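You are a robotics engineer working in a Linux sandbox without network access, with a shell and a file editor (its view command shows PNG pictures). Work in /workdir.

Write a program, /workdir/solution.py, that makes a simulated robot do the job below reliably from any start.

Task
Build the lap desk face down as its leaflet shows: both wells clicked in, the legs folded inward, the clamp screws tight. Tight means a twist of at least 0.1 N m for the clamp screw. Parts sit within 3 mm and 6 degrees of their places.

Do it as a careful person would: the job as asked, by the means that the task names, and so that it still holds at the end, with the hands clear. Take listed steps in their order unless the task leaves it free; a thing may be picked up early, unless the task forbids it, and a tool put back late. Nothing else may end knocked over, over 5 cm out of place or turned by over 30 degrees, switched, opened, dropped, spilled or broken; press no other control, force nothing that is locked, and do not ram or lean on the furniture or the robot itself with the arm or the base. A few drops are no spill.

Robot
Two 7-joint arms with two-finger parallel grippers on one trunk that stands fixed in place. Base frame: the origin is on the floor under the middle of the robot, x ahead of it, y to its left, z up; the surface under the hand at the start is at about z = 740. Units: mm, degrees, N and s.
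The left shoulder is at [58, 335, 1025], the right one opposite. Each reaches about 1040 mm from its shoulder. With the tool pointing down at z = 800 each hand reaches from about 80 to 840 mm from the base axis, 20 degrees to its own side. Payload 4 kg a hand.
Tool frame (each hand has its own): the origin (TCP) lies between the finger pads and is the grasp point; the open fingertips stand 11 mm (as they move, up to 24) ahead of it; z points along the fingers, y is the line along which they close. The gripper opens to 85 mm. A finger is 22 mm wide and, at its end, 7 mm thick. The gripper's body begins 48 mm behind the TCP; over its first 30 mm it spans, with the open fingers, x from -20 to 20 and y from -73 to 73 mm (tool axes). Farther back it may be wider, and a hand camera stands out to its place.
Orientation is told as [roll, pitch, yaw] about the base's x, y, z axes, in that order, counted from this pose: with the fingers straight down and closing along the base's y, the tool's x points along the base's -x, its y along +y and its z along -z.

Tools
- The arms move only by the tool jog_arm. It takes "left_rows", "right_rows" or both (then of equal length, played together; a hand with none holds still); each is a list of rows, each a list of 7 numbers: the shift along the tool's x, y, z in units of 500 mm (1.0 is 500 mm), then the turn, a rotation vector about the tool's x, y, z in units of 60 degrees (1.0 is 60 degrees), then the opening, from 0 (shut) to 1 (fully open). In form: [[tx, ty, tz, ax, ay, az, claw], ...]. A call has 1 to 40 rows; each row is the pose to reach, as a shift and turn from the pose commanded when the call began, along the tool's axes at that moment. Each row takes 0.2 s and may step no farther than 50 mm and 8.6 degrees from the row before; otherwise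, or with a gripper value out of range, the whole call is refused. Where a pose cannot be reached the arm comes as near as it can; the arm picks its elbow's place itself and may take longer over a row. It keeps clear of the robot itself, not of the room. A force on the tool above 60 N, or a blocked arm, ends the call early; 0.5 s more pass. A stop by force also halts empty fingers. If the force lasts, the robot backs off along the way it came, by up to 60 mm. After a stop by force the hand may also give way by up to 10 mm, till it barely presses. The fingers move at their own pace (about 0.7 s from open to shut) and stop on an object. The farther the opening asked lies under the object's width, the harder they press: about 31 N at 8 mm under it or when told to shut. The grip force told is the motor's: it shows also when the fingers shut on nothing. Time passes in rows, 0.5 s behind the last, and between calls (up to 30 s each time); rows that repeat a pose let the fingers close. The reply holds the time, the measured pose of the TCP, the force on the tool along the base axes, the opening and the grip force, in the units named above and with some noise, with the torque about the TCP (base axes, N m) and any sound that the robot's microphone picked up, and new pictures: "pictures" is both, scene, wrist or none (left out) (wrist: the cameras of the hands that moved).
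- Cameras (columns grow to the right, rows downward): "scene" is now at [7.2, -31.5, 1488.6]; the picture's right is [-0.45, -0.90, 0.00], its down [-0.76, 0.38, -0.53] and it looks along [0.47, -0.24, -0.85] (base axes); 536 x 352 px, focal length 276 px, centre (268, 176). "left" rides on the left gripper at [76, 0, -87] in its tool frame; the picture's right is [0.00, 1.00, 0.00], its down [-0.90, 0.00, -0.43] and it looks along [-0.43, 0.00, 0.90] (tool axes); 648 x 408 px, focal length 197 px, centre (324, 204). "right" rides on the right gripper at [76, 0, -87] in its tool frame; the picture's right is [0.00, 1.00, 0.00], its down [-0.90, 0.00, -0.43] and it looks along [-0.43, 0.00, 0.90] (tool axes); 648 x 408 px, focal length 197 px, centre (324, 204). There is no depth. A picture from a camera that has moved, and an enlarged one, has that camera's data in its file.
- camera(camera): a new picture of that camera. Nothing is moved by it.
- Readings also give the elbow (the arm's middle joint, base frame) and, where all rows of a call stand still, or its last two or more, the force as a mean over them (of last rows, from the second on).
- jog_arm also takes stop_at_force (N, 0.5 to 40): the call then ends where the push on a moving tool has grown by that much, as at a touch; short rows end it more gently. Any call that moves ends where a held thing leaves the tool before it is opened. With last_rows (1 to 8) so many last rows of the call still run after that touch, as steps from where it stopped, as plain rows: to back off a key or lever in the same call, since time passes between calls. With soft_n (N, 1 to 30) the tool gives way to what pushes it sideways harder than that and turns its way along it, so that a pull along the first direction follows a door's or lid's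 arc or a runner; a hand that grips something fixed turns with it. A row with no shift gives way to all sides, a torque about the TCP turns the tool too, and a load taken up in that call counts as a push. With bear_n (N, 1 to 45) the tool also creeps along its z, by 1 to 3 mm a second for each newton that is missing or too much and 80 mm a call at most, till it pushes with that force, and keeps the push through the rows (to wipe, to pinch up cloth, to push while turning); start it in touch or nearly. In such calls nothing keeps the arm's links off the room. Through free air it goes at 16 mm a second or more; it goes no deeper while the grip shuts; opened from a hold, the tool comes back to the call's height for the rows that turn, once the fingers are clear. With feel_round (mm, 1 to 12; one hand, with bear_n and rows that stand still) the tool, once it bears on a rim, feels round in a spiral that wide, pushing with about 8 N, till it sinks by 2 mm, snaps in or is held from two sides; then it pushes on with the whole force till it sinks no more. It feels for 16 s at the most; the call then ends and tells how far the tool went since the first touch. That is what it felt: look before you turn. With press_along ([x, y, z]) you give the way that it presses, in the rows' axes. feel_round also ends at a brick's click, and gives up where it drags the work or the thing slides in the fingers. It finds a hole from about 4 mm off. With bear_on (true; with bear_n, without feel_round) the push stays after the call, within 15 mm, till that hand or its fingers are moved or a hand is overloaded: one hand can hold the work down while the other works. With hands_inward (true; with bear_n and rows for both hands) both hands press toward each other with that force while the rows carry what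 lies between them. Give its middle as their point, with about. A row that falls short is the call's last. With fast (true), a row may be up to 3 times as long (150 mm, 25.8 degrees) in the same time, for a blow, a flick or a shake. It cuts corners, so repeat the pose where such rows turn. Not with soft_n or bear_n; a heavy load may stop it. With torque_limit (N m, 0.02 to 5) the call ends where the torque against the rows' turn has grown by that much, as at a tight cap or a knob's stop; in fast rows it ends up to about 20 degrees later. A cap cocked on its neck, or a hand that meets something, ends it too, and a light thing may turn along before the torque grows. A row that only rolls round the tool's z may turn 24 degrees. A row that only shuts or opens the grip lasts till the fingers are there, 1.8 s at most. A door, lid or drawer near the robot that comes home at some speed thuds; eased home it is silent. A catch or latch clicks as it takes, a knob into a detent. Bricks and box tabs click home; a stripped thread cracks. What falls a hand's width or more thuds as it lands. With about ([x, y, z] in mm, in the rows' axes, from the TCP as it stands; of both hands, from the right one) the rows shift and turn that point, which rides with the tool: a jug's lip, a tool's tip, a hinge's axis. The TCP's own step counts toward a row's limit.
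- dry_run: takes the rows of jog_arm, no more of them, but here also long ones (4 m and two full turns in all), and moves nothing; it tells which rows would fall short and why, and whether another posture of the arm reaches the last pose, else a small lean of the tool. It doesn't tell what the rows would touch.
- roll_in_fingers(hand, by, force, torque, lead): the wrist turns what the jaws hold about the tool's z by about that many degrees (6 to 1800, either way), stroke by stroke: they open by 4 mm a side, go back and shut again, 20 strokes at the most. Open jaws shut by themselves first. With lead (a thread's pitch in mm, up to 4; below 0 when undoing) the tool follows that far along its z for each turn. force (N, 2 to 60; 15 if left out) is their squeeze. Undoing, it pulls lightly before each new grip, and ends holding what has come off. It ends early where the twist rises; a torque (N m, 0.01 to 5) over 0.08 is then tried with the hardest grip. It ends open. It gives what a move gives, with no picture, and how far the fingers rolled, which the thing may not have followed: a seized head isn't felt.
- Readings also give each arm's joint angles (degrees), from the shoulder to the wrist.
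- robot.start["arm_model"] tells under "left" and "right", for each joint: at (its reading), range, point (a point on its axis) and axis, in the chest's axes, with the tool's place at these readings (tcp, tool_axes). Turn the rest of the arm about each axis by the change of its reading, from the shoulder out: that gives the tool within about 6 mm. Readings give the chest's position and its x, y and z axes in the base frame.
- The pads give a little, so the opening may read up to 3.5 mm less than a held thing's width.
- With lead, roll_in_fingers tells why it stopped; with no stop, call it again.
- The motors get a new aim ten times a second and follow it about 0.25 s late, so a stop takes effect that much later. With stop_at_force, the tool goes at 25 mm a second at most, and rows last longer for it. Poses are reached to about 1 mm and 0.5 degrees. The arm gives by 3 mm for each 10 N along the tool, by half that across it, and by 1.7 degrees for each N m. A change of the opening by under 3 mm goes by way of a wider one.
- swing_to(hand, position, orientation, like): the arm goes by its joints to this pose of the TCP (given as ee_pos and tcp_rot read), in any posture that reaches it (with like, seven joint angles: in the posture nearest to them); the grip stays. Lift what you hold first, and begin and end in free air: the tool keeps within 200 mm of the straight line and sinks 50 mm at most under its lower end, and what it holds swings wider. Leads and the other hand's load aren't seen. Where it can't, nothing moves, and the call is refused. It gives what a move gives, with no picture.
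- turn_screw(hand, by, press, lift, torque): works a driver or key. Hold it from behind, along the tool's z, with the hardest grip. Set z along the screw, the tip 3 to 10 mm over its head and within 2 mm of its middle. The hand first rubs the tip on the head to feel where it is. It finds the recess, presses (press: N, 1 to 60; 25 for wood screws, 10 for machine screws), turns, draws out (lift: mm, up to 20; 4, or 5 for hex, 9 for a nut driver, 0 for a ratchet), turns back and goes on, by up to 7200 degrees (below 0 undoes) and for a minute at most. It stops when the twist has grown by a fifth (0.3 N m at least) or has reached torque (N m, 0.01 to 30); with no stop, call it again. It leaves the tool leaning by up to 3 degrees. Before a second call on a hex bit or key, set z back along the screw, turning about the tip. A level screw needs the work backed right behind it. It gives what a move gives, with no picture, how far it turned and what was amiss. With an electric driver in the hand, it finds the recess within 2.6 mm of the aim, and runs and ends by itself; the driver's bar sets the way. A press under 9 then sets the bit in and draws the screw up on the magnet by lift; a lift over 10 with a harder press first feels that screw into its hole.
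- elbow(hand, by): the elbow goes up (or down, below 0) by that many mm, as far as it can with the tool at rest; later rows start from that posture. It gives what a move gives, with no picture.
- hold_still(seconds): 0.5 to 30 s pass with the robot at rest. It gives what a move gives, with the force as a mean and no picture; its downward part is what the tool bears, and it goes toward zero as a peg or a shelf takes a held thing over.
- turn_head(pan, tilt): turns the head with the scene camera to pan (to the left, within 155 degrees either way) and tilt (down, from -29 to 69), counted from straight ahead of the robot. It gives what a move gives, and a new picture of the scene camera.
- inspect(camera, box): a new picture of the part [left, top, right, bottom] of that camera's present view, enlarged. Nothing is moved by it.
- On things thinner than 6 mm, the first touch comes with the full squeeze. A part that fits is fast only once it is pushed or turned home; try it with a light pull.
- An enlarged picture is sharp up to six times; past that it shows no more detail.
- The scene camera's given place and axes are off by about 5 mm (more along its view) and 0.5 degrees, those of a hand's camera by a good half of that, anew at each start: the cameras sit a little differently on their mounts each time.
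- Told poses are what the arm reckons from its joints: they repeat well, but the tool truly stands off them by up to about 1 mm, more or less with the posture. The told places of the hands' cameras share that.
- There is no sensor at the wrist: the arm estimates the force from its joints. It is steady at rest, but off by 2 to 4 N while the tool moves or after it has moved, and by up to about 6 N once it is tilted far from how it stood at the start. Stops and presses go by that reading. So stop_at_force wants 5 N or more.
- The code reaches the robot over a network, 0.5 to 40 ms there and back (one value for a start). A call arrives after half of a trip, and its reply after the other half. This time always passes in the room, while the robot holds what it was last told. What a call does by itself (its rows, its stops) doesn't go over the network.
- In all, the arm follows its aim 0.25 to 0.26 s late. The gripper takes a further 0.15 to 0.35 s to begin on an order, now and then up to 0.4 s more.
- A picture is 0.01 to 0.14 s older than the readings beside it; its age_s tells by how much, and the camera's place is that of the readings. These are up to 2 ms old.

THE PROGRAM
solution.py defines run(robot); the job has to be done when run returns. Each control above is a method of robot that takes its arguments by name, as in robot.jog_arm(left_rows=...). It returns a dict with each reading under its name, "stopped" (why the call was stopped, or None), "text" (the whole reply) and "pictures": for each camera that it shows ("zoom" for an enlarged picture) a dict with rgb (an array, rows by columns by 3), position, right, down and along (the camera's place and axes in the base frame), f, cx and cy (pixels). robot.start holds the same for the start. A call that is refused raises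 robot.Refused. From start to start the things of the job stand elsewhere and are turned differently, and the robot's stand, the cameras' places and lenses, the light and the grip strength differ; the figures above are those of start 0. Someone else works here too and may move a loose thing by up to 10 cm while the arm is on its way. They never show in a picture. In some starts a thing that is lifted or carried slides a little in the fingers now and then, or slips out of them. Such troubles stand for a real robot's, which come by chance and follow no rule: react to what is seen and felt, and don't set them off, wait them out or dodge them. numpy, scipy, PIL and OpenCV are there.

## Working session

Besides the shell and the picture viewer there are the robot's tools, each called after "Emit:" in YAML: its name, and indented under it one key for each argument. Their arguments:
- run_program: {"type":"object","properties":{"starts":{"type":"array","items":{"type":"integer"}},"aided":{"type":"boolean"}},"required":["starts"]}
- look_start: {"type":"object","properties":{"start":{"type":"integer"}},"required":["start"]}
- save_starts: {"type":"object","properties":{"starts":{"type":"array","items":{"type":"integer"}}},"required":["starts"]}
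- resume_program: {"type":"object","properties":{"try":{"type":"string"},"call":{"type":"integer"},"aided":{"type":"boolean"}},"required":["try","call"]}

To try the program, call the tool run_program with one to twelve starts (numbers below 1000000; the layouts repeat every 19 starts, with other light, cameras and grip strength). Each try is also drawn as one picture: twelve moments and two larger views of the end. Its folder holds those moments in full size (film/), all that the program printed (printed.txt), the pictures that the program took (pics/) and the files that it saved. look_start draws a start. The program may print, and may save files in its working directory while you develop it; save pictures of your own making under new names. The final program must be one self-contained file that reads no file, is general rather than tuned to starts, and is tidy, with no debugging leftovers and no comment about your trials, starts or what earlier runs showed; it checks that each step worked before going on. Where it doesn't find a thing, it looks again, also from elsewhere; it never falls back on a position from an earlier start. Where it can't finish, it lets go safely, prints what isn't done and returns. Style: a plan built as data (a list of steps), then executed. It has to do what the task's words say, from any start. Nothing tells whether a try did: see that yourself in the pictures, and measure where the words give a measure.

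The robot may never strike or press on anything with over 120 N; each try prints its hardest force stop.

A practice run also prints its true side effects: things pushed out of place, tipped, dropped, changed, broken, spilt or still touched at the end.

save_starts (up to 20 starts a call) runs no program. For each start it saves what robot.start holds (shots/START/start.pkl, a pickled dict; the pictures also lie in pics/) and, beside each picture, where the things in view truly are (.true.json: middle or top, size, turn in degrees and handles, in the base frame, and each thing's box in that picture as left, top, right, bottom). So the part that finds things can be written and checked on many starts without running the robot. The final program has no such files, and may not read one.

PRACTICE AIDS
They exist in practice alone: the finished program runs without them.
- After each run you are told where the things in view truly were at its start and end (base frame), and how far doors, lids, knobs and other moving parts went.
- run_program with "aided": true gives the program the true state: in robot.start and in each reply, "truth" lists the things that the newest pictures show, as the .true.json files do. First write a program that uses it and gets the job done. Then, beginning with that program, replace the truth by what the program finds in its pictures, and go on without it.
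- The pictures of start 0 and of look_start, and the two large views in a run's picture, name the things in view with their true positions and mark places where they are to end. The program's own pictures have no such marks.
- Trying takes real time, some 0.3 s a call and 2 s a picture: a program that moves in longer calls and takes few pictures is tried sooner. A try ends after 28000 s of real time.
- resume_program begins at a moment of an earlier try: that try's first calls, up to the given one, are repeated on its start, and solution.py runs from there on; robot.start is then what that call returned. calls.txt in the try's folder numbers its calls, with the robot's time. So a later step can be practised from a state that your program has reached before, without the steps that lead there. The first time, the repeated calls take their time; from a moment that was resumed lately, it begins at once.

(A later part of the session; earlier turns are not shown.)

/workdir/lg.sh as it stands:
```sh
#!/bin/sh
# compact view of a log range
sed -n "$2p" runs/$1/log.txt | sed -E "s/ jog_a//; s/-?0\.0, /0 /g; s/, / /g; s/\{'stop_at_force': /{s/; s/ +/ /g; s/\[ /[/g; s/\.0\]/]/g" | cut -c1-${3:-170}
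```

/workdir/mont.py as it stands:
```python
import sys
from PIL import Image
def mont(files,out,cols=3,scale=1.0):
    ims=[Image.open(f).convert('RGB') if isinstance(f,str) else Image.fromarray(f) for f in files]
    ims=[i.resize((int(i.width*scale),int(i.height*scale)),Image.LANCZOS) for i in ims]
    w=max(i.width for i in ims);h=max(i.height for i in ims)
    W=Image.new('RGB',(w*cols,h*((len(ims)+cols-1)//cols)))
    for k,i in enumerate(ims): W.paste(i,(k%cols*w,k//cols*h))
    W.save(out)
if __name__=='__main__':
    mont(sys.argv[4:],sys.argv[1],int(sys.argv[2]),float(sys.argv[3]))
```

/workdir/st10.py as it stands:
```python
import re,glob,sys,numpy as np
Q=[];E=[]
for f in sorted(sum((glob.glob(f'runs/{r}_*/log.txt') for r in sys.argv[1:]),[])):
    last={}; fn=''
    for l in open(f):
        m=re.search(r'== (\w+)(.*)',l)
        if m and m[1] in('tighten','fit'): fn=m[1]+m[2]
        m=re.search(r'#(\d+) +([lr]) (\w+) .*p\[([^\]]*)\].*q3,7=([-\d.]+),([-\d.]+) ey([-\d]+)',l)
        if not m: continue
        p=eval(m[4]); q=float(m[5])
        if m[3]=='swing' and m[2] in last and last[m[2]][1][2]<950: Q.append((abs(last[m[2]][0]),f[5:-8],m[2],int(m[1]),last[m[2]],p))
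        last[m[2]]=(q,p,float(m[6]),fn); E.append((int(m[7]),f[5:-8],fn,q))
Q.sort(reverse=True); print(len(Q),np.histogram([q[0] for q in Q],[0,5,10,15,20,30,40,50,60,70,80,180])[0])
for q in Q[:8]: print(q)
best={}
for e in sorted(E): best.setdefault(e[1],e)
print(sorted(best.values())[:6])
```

Emit:
run_program:
  starts: [121,124,125,126,127,128,129,130,131,132,133,137]
  aided: true

```text
start 121: the program ran to its end; ended at 1409 s after 776 calls; force stops 0; side effects: none; picture: runs/045_start121/film.png
truly, at the start (base frame, mm): desk board middle [344.0, -26.0, 755.0], turned -91.0 degrees; folding leg middle [334.0, -359.0, 745.0], turned -162.0 degrees; folding leg middle [549.0, -385.0, 745.0], turned -45.0 degrees; leg clamp middle [517.0, 90.0, 744.0], turned 9.0 degrees; leg clamp middle [512.0, -13.0, 744.0], turned 132.0 degrees; leg clamp middle [644.0, 176.0, 744.0], turned 2.0 degrees; leg clamp middle [587.0, -211.0, 744.0], turned -19.0 degrees; clamp screw middle [467.0, 234.0, 751.0], turned -81.0 degrees; clamp screw middle [647.0, -136.0, 751.0], turned -36.0 degrees; clamp screw middle [530.0, 186.0, 751.0], turned -162.0 degrees; clamp screw middle [493.0, 31.0, 751.0], turned -52.0 degrees; pen well middle [510.0, -230.0, 753.0], turned -81.0 degrees; crayon well middle [540.0, -124.0, 752.0], turned -89.0 degrees; screw holder middle [570.0, 50.0, 746.0], turned -90.0 degrees; lap desk leaflet middle [803.0, -183.0, 873.0], turned -83.0 degrees; bangle middle [525.0, 300.0, 747.0], turned 130.0 degrees
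truly, at the end (base frame, mm): desk board middle [341.0, -22.0, 755.0], turned -91.0 degrees; folding leg middle [343.0, 58.0, 757.0], turned -91.0 degrees; folding leg middle [340.0, -103.0, 757.0], turned 89.0 degrees; leg clamp middle [292.0, 119.0, 767.0], turned 89.0 degrees; leg clamp middle [285.0, -161.0, 767.0], turned -92.0 degrees; leg clamp middle [396.0, 116.0, 767.0], turned -92.0 degrees; leg clamp middle [390.0, -163.0, 767.0], turned -90.0 degrees; clamp screw middle [293.0, 131.0, 765.0], turned 170.0 degrees; clamp screw middle [285.0, -174.0, 765.0], turned -143.0 degrees; clamp screw middle [397.0, 129.0, 765.0], turned 89.0 degrees; clamp screw middle [389.0, -176.0, 765.0], turned 135.0 degrees; pen well middle [339.0, -100.0, 757.0], turned -172.0 degrees; crayon well middle [343.0, 56.0, 756.0], turned 89.0 degrees; bangle middle [520.0, 395.0, 747.0], turned -150.0 degrees; bangle middle [525.0, 300.0, 747.0], turned 130.0 degrees
put in screw 3: the screw is not where it was
sim 1409 real 1577 cpu 50

start 124: the program ran to its end; ended at 1304 s after 729 calls; force stops 0; side effects: none; picture: runs/045_start124/film.png
truly, at the start (base frame, mm): desk board middle [341.0, -81.0, 755.0], turned -87.0 degrees; folding leg middle [334.0, -364.0, 745.0], turned 105.0 degrees; folding leg middle [567.0, -397.0, 745.0], turned 92.0 degrees; leg clamp middle [514.0, -10.0, 744.0], turned 172.0 degrees; leg clamp middle [566.0, 204.0, 744.0], turned 137.0 degrees; leg clamp middle [495.0, 57.0, 744.0], turned -57.0 degrees; leg clamp middle [524.0, -132.0, 744.0], turned 96.0 degrees; clamp screw middle [449.0, 194.0, 751.0], turned -36.0 degrees; clamp screw middle [483.0, 120.0, 751.0], turned -122.0 degrees; clamp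 screw middle [355.0, 176.0, 751.0], turned -64.0 degrees; clamp screw middle [523.0, 110.0, 751.0], turned 162.0 degrees; pen well middle [533.0, -255.0, 753.0], turned 24.0 degrees; crayon well middle [620.0, -163.0, 752.0], turned -103.0 degrees; screw holder middle [570.0, 50.0, 746.0], turned -90.0 degrees; assembly screwdriver middle [643.0, 3.0, 755.0], turned -97.0 degrees; bangle middle [525.0, 300.0, 747.0], turned 130.0 degrees
truly, at the end (base frame, mm): desk board middle [341.0, -81.0, 755.0], turned -88.0 degrees; folding leg middle [338.0, 0.0, 757.0], turned -88.0 degrees; folding leg middle [343.0, -161.0, 757.0], turned 92.0 degrees; leg clamp middle [397.0, -219.0, 767.0], turned -89.0 degrees; leg clamp middle [284.0, 57.0, 767.0], turned -89.0 degrees; leg clamp middle [388.0, 60.0, 767.0], turned 92.0 degrees; leg clamp middle [293.0, -222.0, 767.0], turned 90.0 degrees; clamp screw middle [398.0, -232.0, 765.0], turned 128.0 degrees; clamp screw middle [294.0, -235.0, 765.0], turned -143.0 degrees; pen well middle [343.0, -159.0, 757.0], turned -63.0 degrees; crayon well middle [339.0, -3.0, 756.0], turned 92.0 degrees; bangle middle [520.0, 395.0, 747.0], turned -150.0 degrees; bangle middle [525.0, 300.0, 747.0], turned 130.0 degrees
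sim 1304 real 1477 cpu 40

start 125: the program ran to its end; ended at 1532 s after 843 calls; force stops 0; side effects: none; picture: runs/045_start125/film.png
truly, at the start (base frame, mm): desk board middle [407.0, -133.0, 755.0], turned -87.0 degrees; folding leg middle [369.0, -411.0, 745.0], turned -95.0 degrees; folding leg middle [590.0, -421.0, 745.0], turned -63.0 degrees; leg clamp middle [450.0, 102.0, 744.0], turned -166.0 degrees; leg clamp middle [667.0, -262.0, 744.0], turned 107.0 degrees; leg clamp middle [657.0, -103.0, 744.0], turned -159.0 degrees; leg clamp middle [597.0, -111.0, 744.0], turned 173.0 degrees; clamp screw middle [641.0, 101.0, 751.0], turned 128.0 degrees; clamp screw middle [552.0, -77.0, 751.0], turned -149.0 degrees; clamp screw middle [579.0, 133.0, 751.0], turned -155.0 degrees; clamp screw middle [513.0, 149.0, 751.0], turned -172.0 degrees; pen well middle [586.0, -262.0, 753.0], turned -138.0 degrees; crayon well middle [619.0, -165.0, 752.0], turned -96.0 degrees; bangle middle [575.0, 250.0, 747.0], turned 130.0 degrees; screw holder middle [620.0, 0.0, 746.0], turned -90.0 degrees; bangle middle [670.0, 250.0, 747.0], turned -173.0 degrees
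truly, at the end (base frame, mm): desk board middle [406.0, -132.0, 755.0], turned -88.0 degrees; folding leg middle [402.0, -52.0, 757.0], turned -88.0 degrees; folding leg middle [409.0, -212.0, 757.0], turned 92.0 degrees; leg clamp middle [452.0, 9.0, 767.0], turned 92.0 degrees; leg clamp middle [360.0, -273.0, 767.0], turned 90.0 degrees; leg clamp middle [348.0, 5.0, 767.0], turned 92.0 degrees; leg clamp middle [463.0, -269.0, 767.0], turned 93.0 degrees; clamp screw middle [464.0, -282.0, 765.0], turned 20.0 degrees; clamp screw middle [360.0, -286.0, 765.0], turned 99.0 degrees; clamp screw middle [348.0, 18.0, 765.0], turned 97.0 degrees; clamp screw middle [452.0, 23.0, 765.0], turned 80.0 degrees; pen well middle [409.0, -210.0, 757.0], turned 133.0 degrees; crayon well middle [403.0, -54.0, 756.0], turned 92.0 degrees; bangle middle [570.0, 345.0, 747.0], turned -150.0 degrees
put in screw 4: the fingers did not get the screw
put in screw 4: the fingers did not get the screw
sim 1532 real 1734 cpu 68

start 126: the program ran to its end; ended at 1302 s after 750 calls; force stops 0; side effects: none; picture: runs/045_start126/film.png
truly, at the start (base frame, mm): desk board middle [345.0, -69.0, 755.0], turned -87.0 degrees; folding leg middle [322.0, -355.0, 745.0], turned -84.0 degrees; folding leg middle [542.0, -359.0, 745.0], turned -104.0 degrees; leg clamp middle [411.0, 146.0, 744.0], turned -162.0 degrees; leg clamp middle [649.0, -190.0, 744.0], turned 87.0 degrees; leg clamp middle [512.0, -39.0, 744.0], turned -35.0 degrees; leg clamp middle [520.0, -107.0, 744.0], turned -46.0 degrees; clamp screw middle [598.0, -53.0, 751.0], turned -99.0 degrees; clamp screw middle [455.0, 203.0, 751.0], turned 41.0 degrees; clamp screw middle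 [489.0, 139.0, 751.0], turned 64.0 degrees; clamp screw middle [498.0, 78.0, 751.0], turned -88.0 degrees; pen well middle [520.0, -205.0, 753.0], turned 111.0 degrees; crayon well middle [604.0, -127.0, 752.0], turned -84.0 degrees; bangle middle [525.0, 300.0, 747.0], turned 130.0 degrees; bangle middle [620.0, 300.0, 747.0], turned -173.0 degrees; screw holder middle [570.0, 50.0, 746.0], turned -90.0 degrees
truly, at the end (base frame, mm): desk board middle [340.0, -65.0, 755.0], turned -88.0 degrees; folding leg middle [343.0, -145.0, 757.0], turned 92.0 degrees; folding leg middle [337.0, 16.0, 757.0], turned -88.0 degrees; leg clamp middle [386.0, 77.0, 767.0], turned 92.0 degrees; leg clamp middle [294.0, -206.0, 767.0], turned 91.0 degrees; leg clamp middle [282.0, 73.0, 767.0], turned 92.0 degrees; leg clamp middle [397.0, -202.0, 767.0], turned 94.0 degrees; clamp screw middle [294.0, -219.0, 765.0], turned -17.0 degrees; clamp screw middle [282.0, 86.0, 765.0], turned -48.0 degrees; clamp screw middle [398.0, -215.0, 765.0], turned 161.0 degrees; pen well middle [343.0, -143.0, 757.0], turned 24.0 degrees; crayon well middle [337.0, 13.0, 756.0], turned 92.0 degrees; bangle middle [520.0, 395.0, 747.0], turned -150.0 degrees; bangle middle [525.0, 300.0, 747.0], turned 130.0 degrees
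fit clamp 4: the clamp slipped out of the fingers
sim 1302 real 1482 cpu 50

start 127: the program ran to its end; ended at 1294 s after 755 calls; force stops 0; side effects: none; picture: runs/045_start127/film.png
truly, at the start (base frame, mm): desk board middle [339.0, -55.0, 755.0], turned -90.0 degrees; folding leg middle [318.0, -370.0, 745.0], turned -101.0 degrees; folding leg middle [517.0, -372.0, 745.0], turned 173.0 degrees; leg clamp middle [503.0, -22.0, 744.0], turned 15.0 degrees; leg clamp middle [531.0, -156.0, 744.0], turned -167.0 degrees; leg clamp middle [396.0, 234.0, 744.0], turned 36.0 degrees; leg clamp middle [456.0, 205.0, 744.0], turned 58.0 degrees; clamp screw middle [502.0, 31.0, 751.0], turned 142.0 degrees; clamp screw middle [548.0, -67.0, 751.0], turned -81.0 degrees; clamp screw middle [626.0, -285.0, 751.0], turned 88.0 degrees; pen well middle [532.0, -226.0, 753.0], turned 90.0 degrees; crayon well middle [627.0, -170.0, 752.0], turned -44.0 degrees; lap desk leaflet middle [815.0, -164.0, 873.0], turned -88.0 degrees; bangle middle [525.0, 300.0, 747.0], turned 130.0 degrees; screw holder middle [570.0, 50.0, 746.0], turned -90.0 degrees; bangle middle [620.0, 300.0, 747.0], turned -173.0 degrees
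truly, at the end (base frame, mm): desk board middle [340.0, -53.0, 755.0], turned -92.0 degrees; folding leg middle [338.0, -133.0, 757.0], turned 89.0 degrees; folding leg middle [341.0, 28.0, 757.0], turned -91.0 degrees; leg clamp middle [284.0, -191.0, 767.0], turned -94.0 degrees; leg clamp middle [388.0, -194.0, 767.0], turned 89.0 degrees; leg clamp middle [291.0, 89.0, 767.0], turned -92.0 degrees; leg clamp middle [396.0, 86.0, 767.0], turned -90.0 degrees; clamp screw middle [283.0, -204.0, 765.0], turned 166.0 degrees; clamp screw middle [387.0, -207.0, 765.0], turned -26.0 degrees; pen well middle [338.0, -131.0, 757.0], turned -2.0 degrees; crayon well middle [342.0, 25.0, 756.0], turned 89.0 degrees; bangle middle [520.0, 395.0, 747.0], turned -150.0 degrees; bangle middle [525.0, 300.0, 747.0], turned 130.0 degrees
sim 1294 real 1521 cpu 44

start 128: the program ran to its end; ended at 1372 s after 771 calls; force stops 0; side effects: none; picture: runs/045_start128/film.png
truly, at the start (base frame, mm): desk board middle [445.0, 45.0, 755.0], turned -86.0 degrees; folding leg middle [400.0, -349.0, 745.0], turned -91.0 degrees; folding leg middle [607.0, -345.0, 745.0], turned -100.0 degrees; leg clamp middle [602.0, 164.0, 744.0], turned 178.0 degrees; leg clamp middle [507.0, -187.0, 744.0], turned 158.0 degrees; leg clamp middle [446.0, -196.0, 744.0], turned -99.0 degrees; leg clamp middle [587.0, -226.0, 744.0], turned -111.0 degrees; clamp screw middle [591.0, 127.0, 751.0], turned 39.0 degrees; clamp screw middle [618.0, -168.0, 751.0], turned -17.0 degrees; clamp screw middle [683.0, 140.0, 751.0], turned -57.0 degrees; clamp screw middle [652.0, -172.0, 751.0], turned 167.0 degrees; pen well middle [643.0, -92.0, 753.0], turned -112.0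 degrees; crayon well middle [740.0, -179.0, 752.0], turned 155.0 degrees; bangle middle [625.0, 300.0, 747.0], turned 130.0 degrees; bangle middle [620.0, 395.0, 747.0], turned -150.0 degrees; bangle middle [720.0, 300.0, 747.0], turned -173.0 degrees
truly, at the end (base frame, mm): desk board middle [446.0, 48.0, 755.0], turned -88.0 degrees; folding leg middle [444.0, 128.0, 757.0], turned -88.0 degrees; folding leg middle [450.0, -32.0, 757.0], turned 92.0 degrees; leg clamp middle [493.0, 190.0, 767.0], turned 93.0 degrees; leg clamp middle [389.0, 186.0, 767.0], turned -89.0 degrees; leg clamp middle [502.0, -90.0, 767.0], turned -89.0 degrees; leg clamp middle [399.0, -93.0, 767.0], turned 91.0 degrees; clamp screw middle [399.0, -106.0, 765.0], turned 27.0 degrees; clamp screw middle [503.0, -103.0, 765.0], turned 60.0 degrees; pen well middle [449.0, -30.0, 757.0], turned 160.0 degrees; crayon well middle [443.0, 126.0, 756.0], turned -88.0 degrees
put in screw 1: the fingers did not get the screw
sim 1372 real 1580 cpu 50

start 129: the program ran to its end; ended at 1562 s after 804 calls; force stops 0; side effects: none; picture: runs/045_start129/film.png
truly, at the start (base frame, mm): desk board middle [452.0, -131.0, 755.0], turned -90.0 degrees; folding leg middle [476.0, -392.0, 745.0], turned -89.0 degrees; folding leg middle [702.0, -397.0, 745.0], turned -105.0 degrees; leg clamp middle [460.0, 106.0, 744.0], turned 100.0 degrees; leg clamp middle [662.0, 130.0, 744.0], turned -44.0 degrees; leg clamp middle [807.0, 66.0, 744.0], turned 95.0 degrees; leg clamp middle [664.0, -110.0, 744.0], turned -4.0 degrees; clamp screw middle [588.0, -105.0, 751.0], turned 91.0 degrees; clamp screw middle [764.0, -183.0, 751.0], turned 161.0 degrees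; clamp screw middle [711.0, -218.0, 751.0], turned 168.0 degrees; clamp screw middle [506.0, 173.0, 751.0], turned 154.0 degrees; pen well middle [640.0, -251.0, 753.0], turned -153.0 degrees; crayon well middle [663.0, -168.0, 752.0], turned -93.0 degrees; bangle middle [625.0, 250.0, 747.0], turned 130.0 degrees; screw holder middle [670.0, 0.0, 746.0], turned -90.0 degrees; bangle middle [720.0, 250.0, 747.0], turned -173.0 degrees
truly, at the end (base frame, mm): desk board middle [453.0, -127.0, 755.0], turned -91.0 degrees; folding leg middle [452.0, -207.0, 757.0], turned 89.0 degrees; folding leg middle [454.0, -46.0, 757.0], turned -91.0 degrees; leg clamp middle [403.0, 14.0, 767.0], turned -89.0 degrees; leg clamp middle [507.0, 13.0, 767.0], turned 89.0 degrees; leg clamp middle [503.0, -268.0, 767.0], turned 88.0 degrees; leg clamp middle [399.0, -266.0, 767.0], turned -90.0 degrees; clamp screw middle [507.0, 25.0, 765.0], turned -16.0 degrees; clamp screw middle [503.0, -280.0, 765.0], turned 55.0 degrees; clamp screw middle [403.0, 27.0, 765.0], turned 47.0 degrees; pen well middle [452.0, -205.0, 757.0], turned 115.0 degrees; crayon well middle [454.0, -49.0, 756.0], turned 89.0 degrees
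fit leg 1: the leg slipped out of the fingers
fit leg 1: the right hand did not get there: stopped (right hand): the held thing left the tool; the commanded pose is now the measured one
sim 1562 real 1781 cpu 62

start 130: the program ran to its end; ended at 1305 s after 765 calls; force stops 0; side effects: none; picture: runs/045_start130/film.png
truly, at the start (base frame, mm): desk board middle [403.0, 4.0, 755.0], turned 92.0 degrees; folding leg middle [369.0, -372.0, 745.0], turned 20.0 degrees; folding leg middle [592.0, -368.0, 745.0], turned 12.0 degrees; leg clamp middle [580.0, -70.0, 744.0], turned 59.0 degrees; leg clamp middle [655.0, 200.0, 744.0], turned -175.0 degrees; leg clamp middle [492.0, -223.0, 744.0], turned -61.0 degrees; leg clamp middle [565.0, 67.0, 744.0], turned -178.0 degrees; clamp screw middle [556.0, -191.0, 751.0], turned 123.0 degrees; clamp screw middle [638.0, 163.0, 751.0], turned -146.0 degrees; clamp screw middle [715.0, -128.0, 751.0], turned 133.0 degrees; clamp screw middle [574.0, 16.0, 751.0], turned 74.0 degrees; pen well middle [637.0, -192.0, 753.0], turned 170.0 degrees; crayon well middle [378.0, -209.0, 752.0], turned 91.0 degrees; bangle middle [575.0, 300.0, 747.0], turned 130.0 degrees; screw holder middle [620.0, 50.0, 746.0], turned -90.0 degrees; bangle middle [570.0, 395.0, 747.0], turned -150.0 degrees
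truly, at the end (base frame, mm): desk board middle [403.0, 7.0, 755.0], turned 90.0 degrees; folding leg middle [404.0, -73.0, 757.0], turned 90.0 degrees; folding leg middle [403.0, 87.0, 757.0], turned -90.0 degrees; leg clamp middle [455.0, -132.0, 767.0], turned 89.0 degrees; leg clamp middle [456.0, 148.0, 767.0], turned -89.0 degrees; leg clamp middle [351.0, -133.0, 767.0], turned -91.0 degrees; leg clamp middle [351.0, 148.0, 767.0], turned -91.0 degrees; clamp screw middle [351.0, -145.0, 765.0], turned 10.0 degrees; clamp screw middle [456.0, 160.0, 765.0], turned -80.0 degrees; clamp screw middle [455.0, -146.0, 765.0], turned -163.0 degrees; clamp screw middle [352.0, 160.0, 765.0], turned 141.0 degrees; pen well middle [403.0, 85.0, 757.0], turned -101.0 degrees; crayon well middle [403.0, -71.0, 756.0], turned 90.0 degrees; bangle middle [570.0, 395.0, 747.0], turned -150.0 degrees; bangle middle [575.0, 300.0, 747.0], turned 130.0 degrees
fit leg 2: the leg is not where it was
sim 1305 real 1512 cpu 52

start 131: the program ran to its end; ended at 1343 s after 756 calls; force stops 0; side effects: none; picture: runs/045_start131/film.png
truly, at the start (base frame, mm): desk board middle [344.0, 25.0, 755.0], turned 85.0 degrees; folding leg middle [308.0, -345.0, 745.0], turned -84.0 degrees; folding leg middle [582.0, -330.0, 745.0], turned -110.0 degrees; leg clamp middle [514.0, 102.0, 744.0], turned 26.0 degrees; leg clamp middle [513.0, 37.0, 744.0], turned 9.0 degrees; leg clamp middle [683.0, -108.0, 744.0], turned -108.0 degrees; leg clamp middle [625.0, -202.0, 744.0], turned -172.0 degrees; clamp screw middle [492.0, -144.0, 751.0], turned 8.0 degrees; clamp screw middle [633.0, 177.0, 751.0], turned -124.0 degrees; clamp screw middle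 [511.0, -117.0, 751.0], turned 177.0 degrees; clamp screw middle [515.0, -85.0, 751.0], turned -45.0 degrees; pen well middle [340.0, -209.0, 753.0], turned -179.0 degrees; crayon well middle [437.0, -200.0, 752.0], turned 85.0 degrees; screw holder middle [570.0, 50.0, 746.0], turned -90.0 degrees; bangle middle [525.0, 300.0, 747.0], turned 130.0 degrees; assembly screwdriver middle [659.0, 34.0, 755.0], turned -92.0 degrees
truly, at the end (base frame, mm): desk board middle [347.0, 27.0, 755.0], turned 84.0 degrees; folding leg middle [355.0, 107.0, 757.0], turned -96.0 degrees; folding leg middle [339.0, -53.0, 757.0], turned 84.0 degrees; leg clamp middle [309.0, 172.0, 767.0], turned 84.0 degrees; leg clamp middle [413.0, 161.0, 767.0], turned 85.0 degrees; leg clamp middle [280.0, -106.0, 767.0], turned -97.0 degrees; leg clamp middle [383.0, -118.0, 767.0], turned -97.0 degrees; clamp screw middle [382.0, -131.0, 765.0], turned 71.0 degrees; clamp screw middle [279.0, -119.0, 765.0], turned -119.0 degrees; pen well middle [355.0, 104.0, 757.0], turned -97.0 degrees; crayon well middle [338.0, -51.0, 756.0], turned 84.0 degrees; bangle middle [520.0, 395.0, 747.0], turned -150.0 degrees; bangle middle [525.0, 300.0, 747.0], turned 130.0 degrees
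fit pen well: the pen well is not where it was
sim 1343 real 1660 cpu 51

start 132: the program ran to its end; ended at 1452 s after 767 calls; force stops 0; side effects: none; picture: runs/045_start132/film.png
truly, at the start (base frame, mm): desk board middle [394.0, -80.0, 755.0], turned -91.0 degrees; folding leg middle [354.0, -419.0, 745.0], turned -177.0 degrees; folding leg middle [566.0, -420.0, 745.0], turned 117.0 degrees; leg clamp middle [552.0, 133.0, 744.0], turned 55.0 degrees; leg clamp middle [547.0, -84.0, 744.0], turned 124.0 degrees; leg clamp middle [724.0, 117.0, 744.0], turned 68.0 degrees; leg clamp middle [559.0, -250.0, 744.0], turned 129.0 degrees; clamp screw middle [735.0, -195.0, 751.0], turned -23.0 degrees; clamp screw middle [581.0, -20.0, 751.0], turned -13.0 degrees; clamp screw middle [539.0, -31.0, 751.0], turned 125.0 degrees; clamp screw middle [592.0, -85.0, 751.0], turned -68.0 degrees; pen well middle [656.0, -261.0, 753.0], turned 173.0 degrees; crayon well middle [593.0, -160.0, 752.0], turned -85.0 degrees; bangle middle [575.0, 250.0, 747.0], turned 130.0 degrees; screw holder middle [620.0, 0.0, 746.0], turned -90.0 degrees; bangle middle [670.0, 250.0, 747.0], turned -173.0 degrees
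truly, at the end (base frame, mm): desk board middle [391.0, -78.0, 755.0], turned -91.0 degrees; folding leg middle [388.0, -158.0, 757.0], turned 89.0 degrees; folding leg middle [392.0, 2.0, 757.0], turned -91.0 degrees; leg clamp middle [341.0, 63.0, 767.0], turned -93.0 degrees; leg clamp middle [445.0, 61.0, 767.0], turned -90.0 degrees; leg clamp middle [337.0, -216.0, 767.0], turned -93.0 degrees; leg clamp middle [441.0, -218.0, 767.0], turned 90.0 degrees; clamp screw middle [441.0, -231.0, 765.0], turned 57.0 degrees; pen well middle [390.0, -156.0, 757.0], turned 83.0 degrees; crayon well middle [392.0, 0.0, 756.0], turned 89.0 degrees; bangle middle [570.0, 345.0, 747.0], turned -150.0 degrees
put in screw 1: the screw is not where it was
sim 1452 real 1660 cpu 51

start 133: the program ran to its end; ended at 574 s after 311 calls; force stops 0; side effects: none; picture: runs/045_start133/film.png
truly, at the start (base frame, mm): desk board middle [336.0, -109.0, 755.0], turned -94.0 degrees; folding leg middle [335.0, -434.0, 745.0], turned -115.0 degrees; folding leg middle [612.0, -414.0, 745.0], turned -103.0 degrees; leg clamp middle [389.0, 153.0, 744.0], turned 158.0 degrees; leg clamp middle [522.0, -94.0, 744.0], turned -7.0 degrees; leg clamp middle [507.0, 103.0, 744.0], turned 104.0 degrees; leg clamp middle [611.0, 143.0, 744.0], turned -54.0 degrees; clamp screw middle [465.0, 117.0, 751.0], turned 125.0 degrees; clamp screw middle [663.0, -279.0, 751.0], turned -66.0 degrees; clamp screw middle [503.0, 0.0, 751.0], turned 69.0 degrees; clamp screw middle [627.0, -212.0, 751.0], turned 61.0 degrees; pen well middle [535.0, -247.0, 753.0], turned 98.0 degrees; crayon well middle [536.0, -169.0, 752.0], turned -85.0 degrees; bangle middle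 [525.0, 250.0, 747.0], turned 130.0 degrees; bangle middle [620.0, 250.0, 747.0], turned -173.0 degrees; bangle middle [520.0, 345.0, 747.0], turned -150.0 degrees
truly, at the end (base frame, mm): desk board middle [336.0, -109.0, 755.0], turned -94.0 degrees; folding leg middle [335.0, -189.0, 757.0], turned 87.0 degrees; folding leg middle [341.0, -29.0, 757.0], turned -94.0 degrees; leg clamp middle [389.0, 153.0, 744.0], turned 158.0 degrees; leg clamp middle [522.0, -94.0, 744.0], turned -7.0 degrees; leg clamp middle [507.0, 103.0, 744.0], turned 104.0 degrees; leg clamp middle [611.0, 143.0, 744.0], turned -54.0 degrees; clamp screw middle [503.0, 0.0, 751.0], turned 69.0 degrees; pen well middle [331.0, -187.0, 757.0], turned 3.0 degrees; crayon well middle [341.0, -31.0, 756.0], turned 86.0 degrees; bangle middle [520.0, 345.0, 747.0], turned -150.0 degrees; bangle middle [525.0, 250.0, 747.0], turned 130.0 degrees
fit leg 2: leg 2 does not sit right
fit leg 2: the fingers did not get the leg
fit leg 2: the fingers did not get the leg
fit leg 2: the fingers did not get the leg
fit leg 2: the leg is not where it was
fit leg 2: the fingers did not get the leg
fit leg 2: the fingers did not get the leg
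fit leg 2: the fingers did not get the leg
Not done: fit leg 2, fit clamp 1, fit clamp 2, fit clamp 3, fit clamp 4, put in screw 1, tighten screw 1, put in screw 2, tighten screw 2, put in screw 3, tighten screw 3, put in screw 4, tighten screw 4, check pen well, check crayon well
sim 574 real 553 cpu 105

start 137: the program ran to its end; ended at 1275 s after 733 calls; force stops 0; side effects: none; picture: runs/045_start137/film.png
truly, at the start (base frame, mm): desk board middle [444.0, -87.0, 755.0], turned -94.0 degrees; folding leg middle [444.0, -391.0, 745.0], turned -12.0 degrees; folding leg middle [685.0, -285.0, 745.0], turned -7.0 degrees; leg clamp middle [460.0, 170.0, 744.0], turned 47.0 degrees; leg clamp middle [606.0, 38.0, 744.0], turned 160.0 degrees; leg clamp middle [679.0, 208.0, 744.0], turned 174.0 degrees; leg clamp middle [615.0, -21.0, 744.0], turned 6.0 degrees; clamp screw middle [544.0, 152.0, 751.0], turned 139.0 degrees; clamp screw middle [569.0, 211.0, 751.0], turned 39.0 degrees; pen well middle [730.0, -138.0, 753.0], turned -8.0 degrees; crayon well middle [633.0, -128.0, 752.0], turned 57.0 degrees; bangle middle [625.0, 300.0, 747.0], turned 130.0 degrees; screw holder middle [670.0, 50.0, 746.0], turned -90.0 degrees; bangle middle [620.0, 395.0, 747.0], turned -150.0 degrees
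truly, at the end (base frame, mm): desk board middle [444.0, -87.0, 755.0], turned -96.0 degrees; folding leg middle [437.0, -166.0, 757.0], turned 84.0 degrees; folding leg middle [452.0, -6.0, 757.0], turned -96.0 degrees; leg clamp middle [406.0, 58.0, 767.0], turned -96.0 degrees; leg clamp middle [378.0, -221.0, 767.0], turned -96.0 degrees; leg clamp middle [509.0, 48.0, 767.0], turned -96.0 degrees; leg clamp middle [482.0, -231.0, 767.0], turned -97.0 degrees; clamp screw middle [377.0, -233.0, 765.0], turned -19.0 degrees; clamp screw middle [480.0, -244.0, 765.0], turned 40.0 degrees; pen well middle [436.0, -164.0, 757.0], turned -104.0 degrees; crayon well middle [452.0, -9.0, 756.0], turned -96.0 degrees
sim 1275 real 1527 cpu 42
```

```bash
cd /workdir; grep -h CLEAR runs/045_*/log.txt | awk '{print $4}' | sort -n | head -12 | tr '\n' ' '; grep CLEAR runs/045_*/log.txt | sed 's/runs.045_//; s/.log.txt: */ /' | sort -k5 -n | head -8;  grep CLEAR runs/045_*/log.txt | sed 's/runs.045_//; s/.log.txt: */ /' | sort -k14 -n | head -3; python3 st10.py 045 | head -4; n=$(grep -n "== fit leg 2" runs/045_start133/log.txt | head -1 | cut -d: -f1); ./lg.sh 045_start133 "$n,$((n+85))" 190
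```

```text
2 2 2 2 2 2 2 2 2 2 2 2 start121 425.1 #229 CLEAR 2 at 1.00 [295.0, 138.0, 784.0] low 784 wall 548 load None
start126 1125.2 #644 CLEAR 2 at 0.00 [296.0, -212.0, 784.0] low 784 wall 198 load None
start127 1099.3 #652 CLEAR 2 at 1.00 [389.0, -199.0, 784.0] low 784 wall 214 load None
start127 615.1 #357 CLEAR 2 at 0.00 [390.0, 108.0, 784.0] low 784 wall 519 load None
start128 423.3 #245 CLEAR 2 at 1.00 [488.0, 192.0, 784.0] low 784 wall 621 load None
start128 667.7 #377 CLEAR 2 at 0.97 [385.0, 187.0, 784.0] low 784 wall 616 load None
start129 463.8 #241 CLEAR 2 at 0.60 [746.0, 60.0, 777.0] low 777 wall 532 load clamp
start130 1125.7 #664 CLEAR 2 at 1.00 [351.0, -136.0, 784.0] low 783 wall 276 load None
start121 175.7 #94 CLEAR 29 at 0.53 [398.0, -149.0, 798.0] low 797 wall 16 load leg
start133 209.1 #107 CLEAR 24 at 0.90 [344.0, -425.0, 764.0] low 764 wall 23 load leg
start130 184.5 #98 CLEAR 47 at 0.23 [331.0, -303.0, 797.0] low 794 wall 25 load None
542 [503  14   7  10   7   0   1   0   0   0   0]
(44.7, '045_start125', 'l', 641, (44.7, (539.8, -6.2, 848.2), -119.2, 'fit screw 4'), (539.6, -6.0, 848.3))
(26.6, '045_start131', 'l', 625, (26.6, (279.2, -121.0, 863.6), -42.2, 'fit screw 4'), (493.3, -143.9, 824.0))
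(26.6, '045_start129', 'l', 397, (26.6, (400.8, 24.3, 884.4), -26.1, 'fit screw 2'), (583.1, -99.7, 824.1))
 157.9 #87 == fit leg 2
 157.9 #87 == choose leg 2
 157.9 #87 chose left [332.83 -429.45 740. -115.38 0. 0. ] [358.14 -375.04 767.94 154.62 24. 0. ] 24
 157.9 #87 == pick left 
 157.9 #87 CLEAR 26 at 0.00 [334.0 39.0 788] low 788 wall 135 load None
 166.7 #88 r swing p[479.6 -364.9 1180.4] r[0.1 -0.2 -89.9] F[0.3 -0.3 2] T0.2 g18.4/0.0 q3,7=-3.2,94.1 ey-349
 167.9 #89 r 3x[0 0 0 0 0 0 18] p[479.8 -365.0 1180] r[0.1 -0.2 -89.9] F[1.4 -0.5 2.8] T0.2 g18.4/0.0 q3,7=-3.2,94.1 ey-349
 167.9 #89 == calibrate_hand left
 167.9 #89 CLEAR 108 at 1.00 [295.0 -91.0 869] low 869 wall 377 load None
 171.4 #90 l swing p[334.7 -109.3 879.8] r[-0.1 0.2 -128.1] F[-1.0 -0.1 -0.1] T-0.03 g85.1/0.1 q3,7=0.7,-109.6 ey116
 172.5 #91 l 3x[0 0 0 0 0 0 85] p[334.8 -109.3 879.8] r[-0.1 0.2 -128] F[-1.1 0 0] T0.0 g85.1/0.2 q3,7=0.6,-109.6 ey116
 172.5 #92 CLEAR 100 at 0.33 [337.0 -161.0 869] low 869 wall 325 load None
 178.8 #93 l swing p[335.1 -109.9 880.6] r[-0.2 0 121.8] F[-0.6 1.7 0.6] T0.0 g85.1/0.0 q3,7=-1.9,-0.9 ey120
 180.0 #94 l 3x[0 0 0 0 0 0 85] p[335.1 -109.8 880.2] r[-0.1 -0.1 121.8] F[-0.7 1.6 0.4] T-0.03 g85.1/0.2 q3,7=-1.9,-0.9 ey120
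 180.0 #95 CLEAR 101 at 1.00 [335.0 -161.0 870] low 869 wall 320 load None
 186.3 #96 l swing p[334.7 -109.7 880.1] r[-0.2 0 11.8] F[0.2 0.9 1.3] T-0.09 g85.1/0.0 q3,7=-0.5,110.1 ey119
 187.5 #97 l 3x[0 0 0 0 0 0 85] p[334.6 -109.8 880.1] r[-0.2 0 11.8] F[0.3 1.0 1.3] T-0.13 g85.1/0.1 q3,7=-0.5,110.1 ey119
 187.5 #98 SEE 023 calibrate_hand board s0.91 mid[336.39 -112.11 738.86] ypr[-93.63 0.23 0.1 ] d[1.5 -2.59 -2.37] TRUE [336 -109 755] y-94 t0
 187.5 #98 SEE 024 calibrate_hand board s0.96 mid[332.16 -107.35 739.03] ypr[-93.66 -0.13 0.07] d[-2.73 2.17 -2.2 ] TRUE [336 -109 755] y-94 t0
 187.5 #98 SEE 025 calibrate_hand board s0.90 mid[338.15 -105.69 739.06] ypr[-93.65 -0.04 -0.19] d[3.26 3.83 -2.17] TRUE [336 -109 755] y-94 t0
 187.5 #98 cal [79.54 -1.55 -92.67 90.13 0.12 -25.7 ] [335.97 -108.5 739.76 -93.71 0.02 -0.02]
 187.5 #98 CLEAR 48 at 0.83 [376.0 -242.0 817] low 803 wall 176 load None
 196.9 #99 l swing p[322.5 -291.7 814] r[0.1 -0.2 154.3] F[-0.1 1.7 0.5] T-0.04 g85.1/0.1 q3,7=0.7,-40.9 ey-13
 196.9 #99 CLEAR 34 at 0.37 [364.0 -273.0 799] low 794 wall 105 load None
 198.8 #100 l swing p[357.9 -375.4 814.2] r[-0.3 23.8 154.5] F[0.2 -0.9 1.9] T-0.05 g85.1/0.0 q3,7=-0.8,-58.8 ey-36
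 200.0 #101 l 3x[0 0 0 0 0 0 85] p[357.8 -374.9 813.7] r[0.1 24.0 154.7] F[0.4 -0.9 1.8] T-0.16 g85.1/0.1 q3,7=-0.7,-59.1 ey-34
 201.9 #102 l 2x[0 0 0 0 0 0 24] p[357.7 -374.9 813.7] r[0.1 24.0 154.7] F[0.4 -1.0 1.8] T-0.14 g24.0/0.0 q3,7=-0.7,-59.1 ey-34
 201.9 #103 SEE 026 see_loose leg s0.47 mid[339.75 -430.05 745.05] ypr[-117.65 0. 0. ] d[6.92 -0.61 0.05] TRUE [335 -434 745] y-115 t0
 203.2 #104 l 2x[4.1 -2.4 12.7 -0.9 0 2.1 24] p[367.4 -376.8 804.3] r[0.1 24.0 152.4] F[0.3 -1.6 1.7] T0.01 g24.0/0.0 q3,7=-1.5,-56.3 ey-34
 205.9 #105 l 10x[-14.6 0 32.9 0 0 0 24] {s7} p[367.3 -376.4 767.2] r[0 24.0 152.4] F[0 -1.0 2.2] T-0.02 g24.0/0.2 q3,7=-0.7,-57.7 ey-42
 207.4 #106 l 2x[0 0 0 0 0 0 0] p[367.1 -376.7 768.6] r[0.1 24.0 152.4] F[0.6 -1.3 2.3] T-0.04 g9.9/40.9 q3,7=-0.7,-57.7 ey-42
 209.1 #107 l 6x[23.6 0 -53.0 0 0 0 0] p[366.9 -376.7 825.7] r[-0.1 24.0 152.3] F[1.1 -0.5 -1.5] T-0.19 g9.9/40.8 q3,7=-1.4,-55.2 ey-30
 209.1 #107 == insert leg 2
 209.1 #107 CLEAR 24 at 0.90 [344.0 -425.0 764] low 764 wall 23 load leg
 211.0 #108 l swing p[329.6 -288.5 825.5] r[-0.1 0.1 152.3] F[0.4 0.7 -0.9] T-0.1 g9.9/40.4 q3,7=-0.3,-38.9 ey-9
 212.2 #109 l 3x[0 0 0 0 0 0 0] p[329.3 -288.4 826.1] r[-0.1 0.2 152.3] F[0.6 0.5 -0.2] T-0.1 g9.9/40.4 q3,7=-0.3,-39.0 ey-8
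 213.3 #110 l 3x[0 0 -20.1 0 0 0 0] p[328.9 -288.7 846.2] r[0 0 152.3] F[-1.0 -0.1 -0.5] T-0.08 g9.9/40.9 q3,7=-0.4,-38.8 ey-5
 213.3 #110 CLEAR 2 at 0.97 [263.0 -249.0 767] low 765 wall 119 load leg
 221.9 #111 l swing p[327.7 -247.9 826.2] r[-0.2 0.1 -3.4] F[0.3 -0.2 0.4] T0.0 g9.9/41.1 q3,7=-0.6,118.2 ey18
 221.9 #111 CLEAR 3 at 0.07 [265.0 -246.0 768] low 765 wall 220 load leg
 224.1 #112 l swing p[327.2 -248.2 825.5] r[0.3 24.2 -3.6] F[-1.4 2.4 -0.5] T0.25 g9.9/40.8 q3,7=-2.5,127.7 ey5
 225.3 #113 l 3x[0 0 0 0 0 0 0] p[327.6 -248.4 826.2] r[0.2 24.1 -3.6] F[-1.7 2.3 -0.7] T0.23 g9.9/40.9 q3,7=-2.4,127.7 ey5
 225.3 #114 SEE 027 see_load leg s0.69 mid[331.53 -189.42 803.02] ypr[86.41 0.64 0.1 ] d[0.64 -1.02 0.27] TRUE [334 -189 795] y87 t5
 225.3 #114 SEE 028 see_load leg s0.77 mid[331.92 -189.08 802.79] ypr[86.94 1.04 1.32] d[1.03 -0.67 0.04] TRUE [334 -189 795] y87 t5
 225.3 #114 load [-11.7 59.02 25.11 -89.75 0.08 24. ]
 225.3 #115 SEE 029 see_board board s0.98 mid[336.66 -109.35 745.85] ypr[-93.97 0.01 0. ] d[0.69 -0.86 -0.15] TRUE [336 -109 755] y-94 t0
 227.1 #116 l 2x[-3.8 0.1 10.3 -0.1 0 0 0] p[326.6 -248.0 814.4] r[0.3 24.1 -3.6] F[-1.8 1.5 -1.1] T0.08 g9.9/41.5 q3,7=-2.5,128.2 ey4
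 228.4 #117 l 4x[-5.7 0 12.8 0 0 0 0] {s7} p[326.9 -248.4 801.2] r[0.2 24.1 -3.6] F[0.1 1.9 -1.7] T0.26 g9.9/40.8 q3,7=-2.6,128.6 ey3
 232.7 #118 l 19x[-11.0 -0.1 24.7 0 0 0 0] {s11} p[326.4 -248.2 781.8] r[0.4 24.1 -3.5] F[-0.4 1.9 1.3] T0.18 g9.9/40.8 q3,7=-2.9,129.0 ey1 stopped in row 19 (left hand): the force on the to
 232.7 #118 inserted True
 234.0 #119 l 2x[0 0 0 0 0 0 18] p[326.4 -248.2 781.7] r[0.4 24.1 -3.5] F[-0.4 1.3 0.7] T0.2 g17.9/0.0 q3,7=-2.9,129.0 ey1
 234.0 #119 == check_seat leg 2
 235.3 #120 l 4x[12.6 0.2 -28.2 0 0 0 18] p[326.6 -248.2 813.2] r[0.3 24.0 -3.5] F[-0.8 1.8 -0.5] T-0.03 g17.9/0.0 q3,7=-3.2,127.9 ey5
 236.5 #121 l 3x[0.1 0 -2.8 0.2 -0.1 0.1 18] p[327.4 -248.1 815.3] r[-0.2 24.0 -3.8] F[-1.3 1.7 -0.6] T0.03 g17.9/0.0 q3,7=-3.4,128.3 ey6
 236.5 #122 SEE 030 see_board board s0.99 mid[335.95 -109.1 745.71] ypr[-93.82 0.02 0.01] d[-0.72 0.25 -0.29] TRUE [336 -109 755] y-94 t0
 236.5 #123 SEE 031 check_seat leg s0.50 mid[331.62 -190.18 756.48] ypr[84.45 0.6 -1.09] d[1.01 -1.25 -0.2 ] TRUE [334 -189 757] y86 t0
 236.5 #123 SEE 032 check_seat leg s0.78 mid[333.58 -191.51 756.6 ] ypr[86.07 -0.76 -0.13] d[2.97 -2.58 -0.08] TRUE [334 -189 757] y86 t0
 236.5 #123 !! fit leg 2 does not sit right
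 236.5 #123 == look_over_table
 236.5 #123 CLEAR 22 at 0.43 [332.0 -243.0 783] low 783 wall 220 load None
 238.9 #124 l swing p[327.3 -248.5 815.5] r[0 0 -3.8] F[0.7 -0.1 -0.4] T-0.13 g17.9/0.0 q3,7=2.7,120.2 ey11
 240.1 #125 l 3x[0 0 0 0 0 0 18] p[327.3 -248.5 815.1] r[0 0.1 -3.8] F[0.5 -0.2 0] T-0.12 g17.9/0.1 q3,7=2.7,120.2 ey11
 240.1 #125 CLEAR 29 at 0.00 [337.0 -258.0 790] low 790 wall 225 load None
 251.1 #126 l swing p[479.6 365.1 1179.8] r[-0.2 -0.2 -90.1] F[-0.1 -0.3 1.5] T-0.06 g17.9/0.0 q3,7=3.1,-84.0 ey341
 252.2 #127 l 3x[0 0 0 0 0 0 18] p[479.7 365.0 1179.7] r[-0.2 -0.2 -90.1] F[0.1 -0.4 1.6] T-0.01 g17.9/0.1 q3,7=3.1,-84.0 ey341
 253.3 #134 loose [('leg' 331 -189 757 85 np.float64(0.4)) ('clamp' 508 102 740 104 np.float64(0.9)) ('clamp' 523 -95 740 173 np.float64(0.89)) ('clamp' 390 152 740 157 np.float64(0.87)) ('c
 253.3 #134 truth [('board' 336 -109 755 0) ('clamp' 389 153 744 0) ('clamp' 522 -94 744 0) ('clamp' 507 103 744 0) ('clamp' 611 143 744 0) ('screw' 465 117 751 0) ('screw' 503 0 751 0)]
 253.3 #134 == fit leg 2
 253.3 #134 == choose leg 2
 253.3 #134 chose left [331.41 -188.88 757.28 84.91 4.73 0. ] [326.3 -246.32 788. 174.91 -0. 4.73] 24
 253.3 #134 == pick left 
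 253.3 #134 CLEAR 37 at 1.00 [337.0 -256.0 810] low 810 wall 225 load None
 264.4 #135 l swing p[326.5 -246.2 833.6] r[0 -0.1 174.7] F[-0.8 0.5 1.1] T-0.03 g17.9/0.2 q3,7=-1.2,-60.3 ey21
 265.6 #136 l 3x[0 0 0 -4.7 0 0 18] p[326.7 -246.0 834.7] r[4.5 0.3 174.7] F[-1.2 0 0.1] T-0.04 g17.9/0.0 q3,7=-2.5,-59.0 ey37
 266.9 #137 l 2x[0 0 0 0 0 0 24] p[326.6 -246.0 834.7] r[4.5 0.3 174.7] F[-1.1 0.2 0.3] T-0.1 g24.0/0.2 q3,7=-2.5,-59.0 ey37
 266.9 #138 SEE 033 see_loose leg s0.65 mid[334.04 -189.9 761.85] ypr[85.55 4.73 -0. ] d[2.59 -1.43 -0.42] TRUE [334 -189 757] y86 t0
 266.9 #138 SEE 034 see_loose leg s0.58 mid[333.79 -189.25 755.16] ypr[85.38 -0.88 -0.05] d[-0.25 0.65 -1.84] TRUE [334 -189 757] y86 t0
 268.2 #139 l 2x[3.4 0.3 10.5 0 0.1 -0.6 24] p[329.7 -248.3 823.7] r[4.5 -0.1 175.5] F[-0.7 0 1.7] T0.0 g24.0/0.1 q3,7=-2.4,-59.3 ey33
 270.7 #140 l 10x[0 -3.0 35.9 0 0 0 24] {s7} p[329.9 -247.9 787.6] r[4.5 -0.1 175.5] F[0.8 -0.1 1] T0.09 g24.0/0.0 q3,7=-2.3,-59.1 ey23
 272.0 #141 l 2x[0 0 0 0 0 0 0] p[329.7 -247.7 787.7] r[4.8 -0.1 175.5] F[1.1 -0.2 0.3] T-0.14 g0.0/30.8 q3,7=-2.5,-58.9 ey24
 273.4 #142 l 2x[0 0 0 0 0 0 24] p[329.7 -247.7 787.7] r[4.8 -0.1 175.5] F[1.1 -0.2 0.4] T-0.21 g24.0/0.0 q3,7=-2.5,-58.9 ey24
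 273.4 #142 !! pick the fingers did not get the leg
 273.4 #142 !! fit the fingers did not get the leg
 273.4 #142 == look_over_table
 274.5 #143 l 3x[0 1.9 -23.5 0 0 0 24] p[329.7 -248.1 811.6] r[4.8 -0.1 175.5] F[0.6 0.1 0.2] T-0.12 g24.0/0.1 q3,7=-2.4,-59.0 ey30
 275.6 #144 l 3x[0 0 0 4.7 0 0 24] p[329.5 -247.8 811.2] r[0.1 0.1 175.5] F[0.5 0.7 1.2] T-0.08 g24.0/0.0 q3,7=-0.7,-60.8 ey14
```

```bash
cd /workdir && R=runs/045_start133; python3 mont.py v/a.png 3 1.25 $R/see026.png $R/see027.png $R/see028.png $R/see032.png $R/see033.png $R/see034.png; grep -E "chose|SEE.*see_loose|loose \[|!! pick" $R/log.txt | sed -n '14,60p' | cut -c1-150
```

```text
 273.4 #142 !! pick the fingers did not get the leg
 330.9 #182    loose [('leg', 332, -188, 757, 85, np.float64(0.4)), ('clamp', 508, 104, 740, 104, np.float64(0.9)), ('clamp', 523, -93, 740, 173, np.f
 330.9 #182    chose right [ 331.8  -188.23  757.32   85.15    4.48    0.  ] [ 346.85 -247.51  787.79  175.15   -0.      4.48] 24
 354.2 #186 SEE 038 see_loose leg s0.65 mid[ 333.73 -191.35  762.36] ypr[85.89  4.48 -0.  ] d[ 1.89 -3.51  0.05] TRUE [334, -189, 757] y86 t0
 354.2 #186 SEE 039 see_loose leg s0.65 mid[ 333.78 -191.36  763.6 ] ypr[85.87  5.58 -0.15] d[ 0.01 -0.49  0.08] TRUE [334, -189, 757] y86 t0
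 360.9 #190 !! pick the fingers did not get the leg
 371.9 #201    loose [('leg', 332, -188, 757, 85, np.float64(0.39)), ('clamp', 508, 104, 740, 104, np.float64(0.9)), ('clamp', 523, -93, 740, 173, np.
 371.9 #201    chose left [ 331.78 -187.79  757.28   84.93    4.73    0.  ] [ 306.76 -243.46  788.    174.93   -0.      4.73] 24
 387.1 #205 SEE 040 see_loose leg s0.66 mid[ 333.06 -190.17  761.88] ypr[85.22  4.73  0.  ] d[ 1.25 -2.8  -0.38] TRUE [334, -189, 757] y86 t0
 387.1 #205 SEE 041 see_loose leg s0.67 mid[ 332.58 -189.65  762.93] ypr[84.88  6.07 -0.45] d[-0.52  0.01 -0.56] TRUE [334, -189, 757] y86 t0
 393.8 #209 !! pick the fingers did not get the leg
 402.1 #220    loose [('leg', 332, -188, 757, 85, np.float64(0.39)), ('clamp', 508, 104, 740, 104, np.float64(0.9)), ('clamp', 523, -93, 740, 173, np.
 402.1 #220    chose left [ 331.83 -188.14  757.28   85.04    4.73   -0.  ] [ 249.03 -193.83  784.29   85.04    4.73    0.  ] 24
 417.6 #223 SEE 042 see_loose leg s0.43 mid[ 337.69 -191.23  762.1 ] ypr[86.    4.73 -0.  ] d[ 5.82 -3.49 -0.16] TRUE [334, -189, 757] y86 t0
 417.6 #223 SEE 043 see_loose leg s0.42 mid[ 330.3  -191.32  764.17] ypr[86.03  6.23 -0.2 ] d[-7.43 -0.6   0.68] TRUE [334, -189, 757] y86 t0
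 417.6 #223 !! pick the leg is not where it was
 476.7 #262    loose [('leg', 332, -188, 757, 85, np.float64(0.24)), ('clamp', 508, 104, 740, 104, np.float64(0.9)), ('clamp', 523, -93, 740, 173, np.
 476.7 #262    chose right [ 331.79 -187.96  757.34   85.17    4.49    0.  ] [ 412.41 -207.75  784.29  -94.83   -4.49    0.  ] 24
 501.3 #266 SEE 047 see_loose leg s0.56 mid[ 333.95 -188.68  761.6 ] ypr[86.08  4.49  0.  ] d[ 2.13 -1.12 -0.73] TRUE [334, -189, 757] y86 t0
 501.3 #266 SEE 048 see_loose leg s0.52 mid[ 333.67 -188.68  761.14] ypr[86.22  5.44  1.04] d[-0.31 -0.49 -2.38] TRUE [334, -189, 757] y86 t0
 508.5 #270 !! pick the fingers did not get the leg
 517.2 #281    loose [('leg', 333, -188, 757, 85, np.float64(0.23)), ('clamp', 508, 104, 740, 104, np.float64(0.9)), ('clamp', 523, -93, 740, 173, np.
 517.2 #281    chose left [ 333.15 -188.33  757.28   85.49    4.73    0.  ] [ 328.62 -245.81  788.    175.49   -0.      4.73] 24
 532.4 #285 SEE 049 see_loose leg s0.64 mid[ 334.98 -190.3   762.07] ypr[86.15  4.73  0.  ] d[ 1.79 -2.38 -0.2 ] TRUE [335, -189, 757] y87 t0
 532.4 #285 SEE 050 see_loose leg s0.66 mid[ 334.93 -190.26  762.39] ypr[86.15  5.16 -0.11] d[-0.08 -0.46 -1.1 ] TRUE [335, -189, 757] y87 t0
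 539.2 #289 !! pick the fingers did not get the leg
 547.4 #300    loose [('leg', 333, -188, 757, 85, np.float64(0.23)), ('clamp', 508, 104, 740, 104, np.float64(0.9)), ('clamp', 523, -93, 740, 173, np.
 547.4 #300    chose left [ 333.14 -188.38  757.28   85.47    4.73   -0.  ] [ 348.53 -247.44  788.    175.47    0.      4.73] 24
 560.1 #303 SEE 051 see_loose leg s0.63 mid[ 335.51 -190.36  762.18] ypr[86.45  4.73  0.  ] d[ 2.34 -2.39 -0.08] TRUE [335, -189, 757] y87 t0
 560.1 #303 SEE 052 see_loose leg s0.66 mid[ 335.57 -190.39  764.18] ypr[86.45  6.49  0.04] d[ 0.03 -0.54  0.69] TRUE [335, -189, 757] y87 t0
 566.8 #307 !! pick the fingers did not get the leg
```

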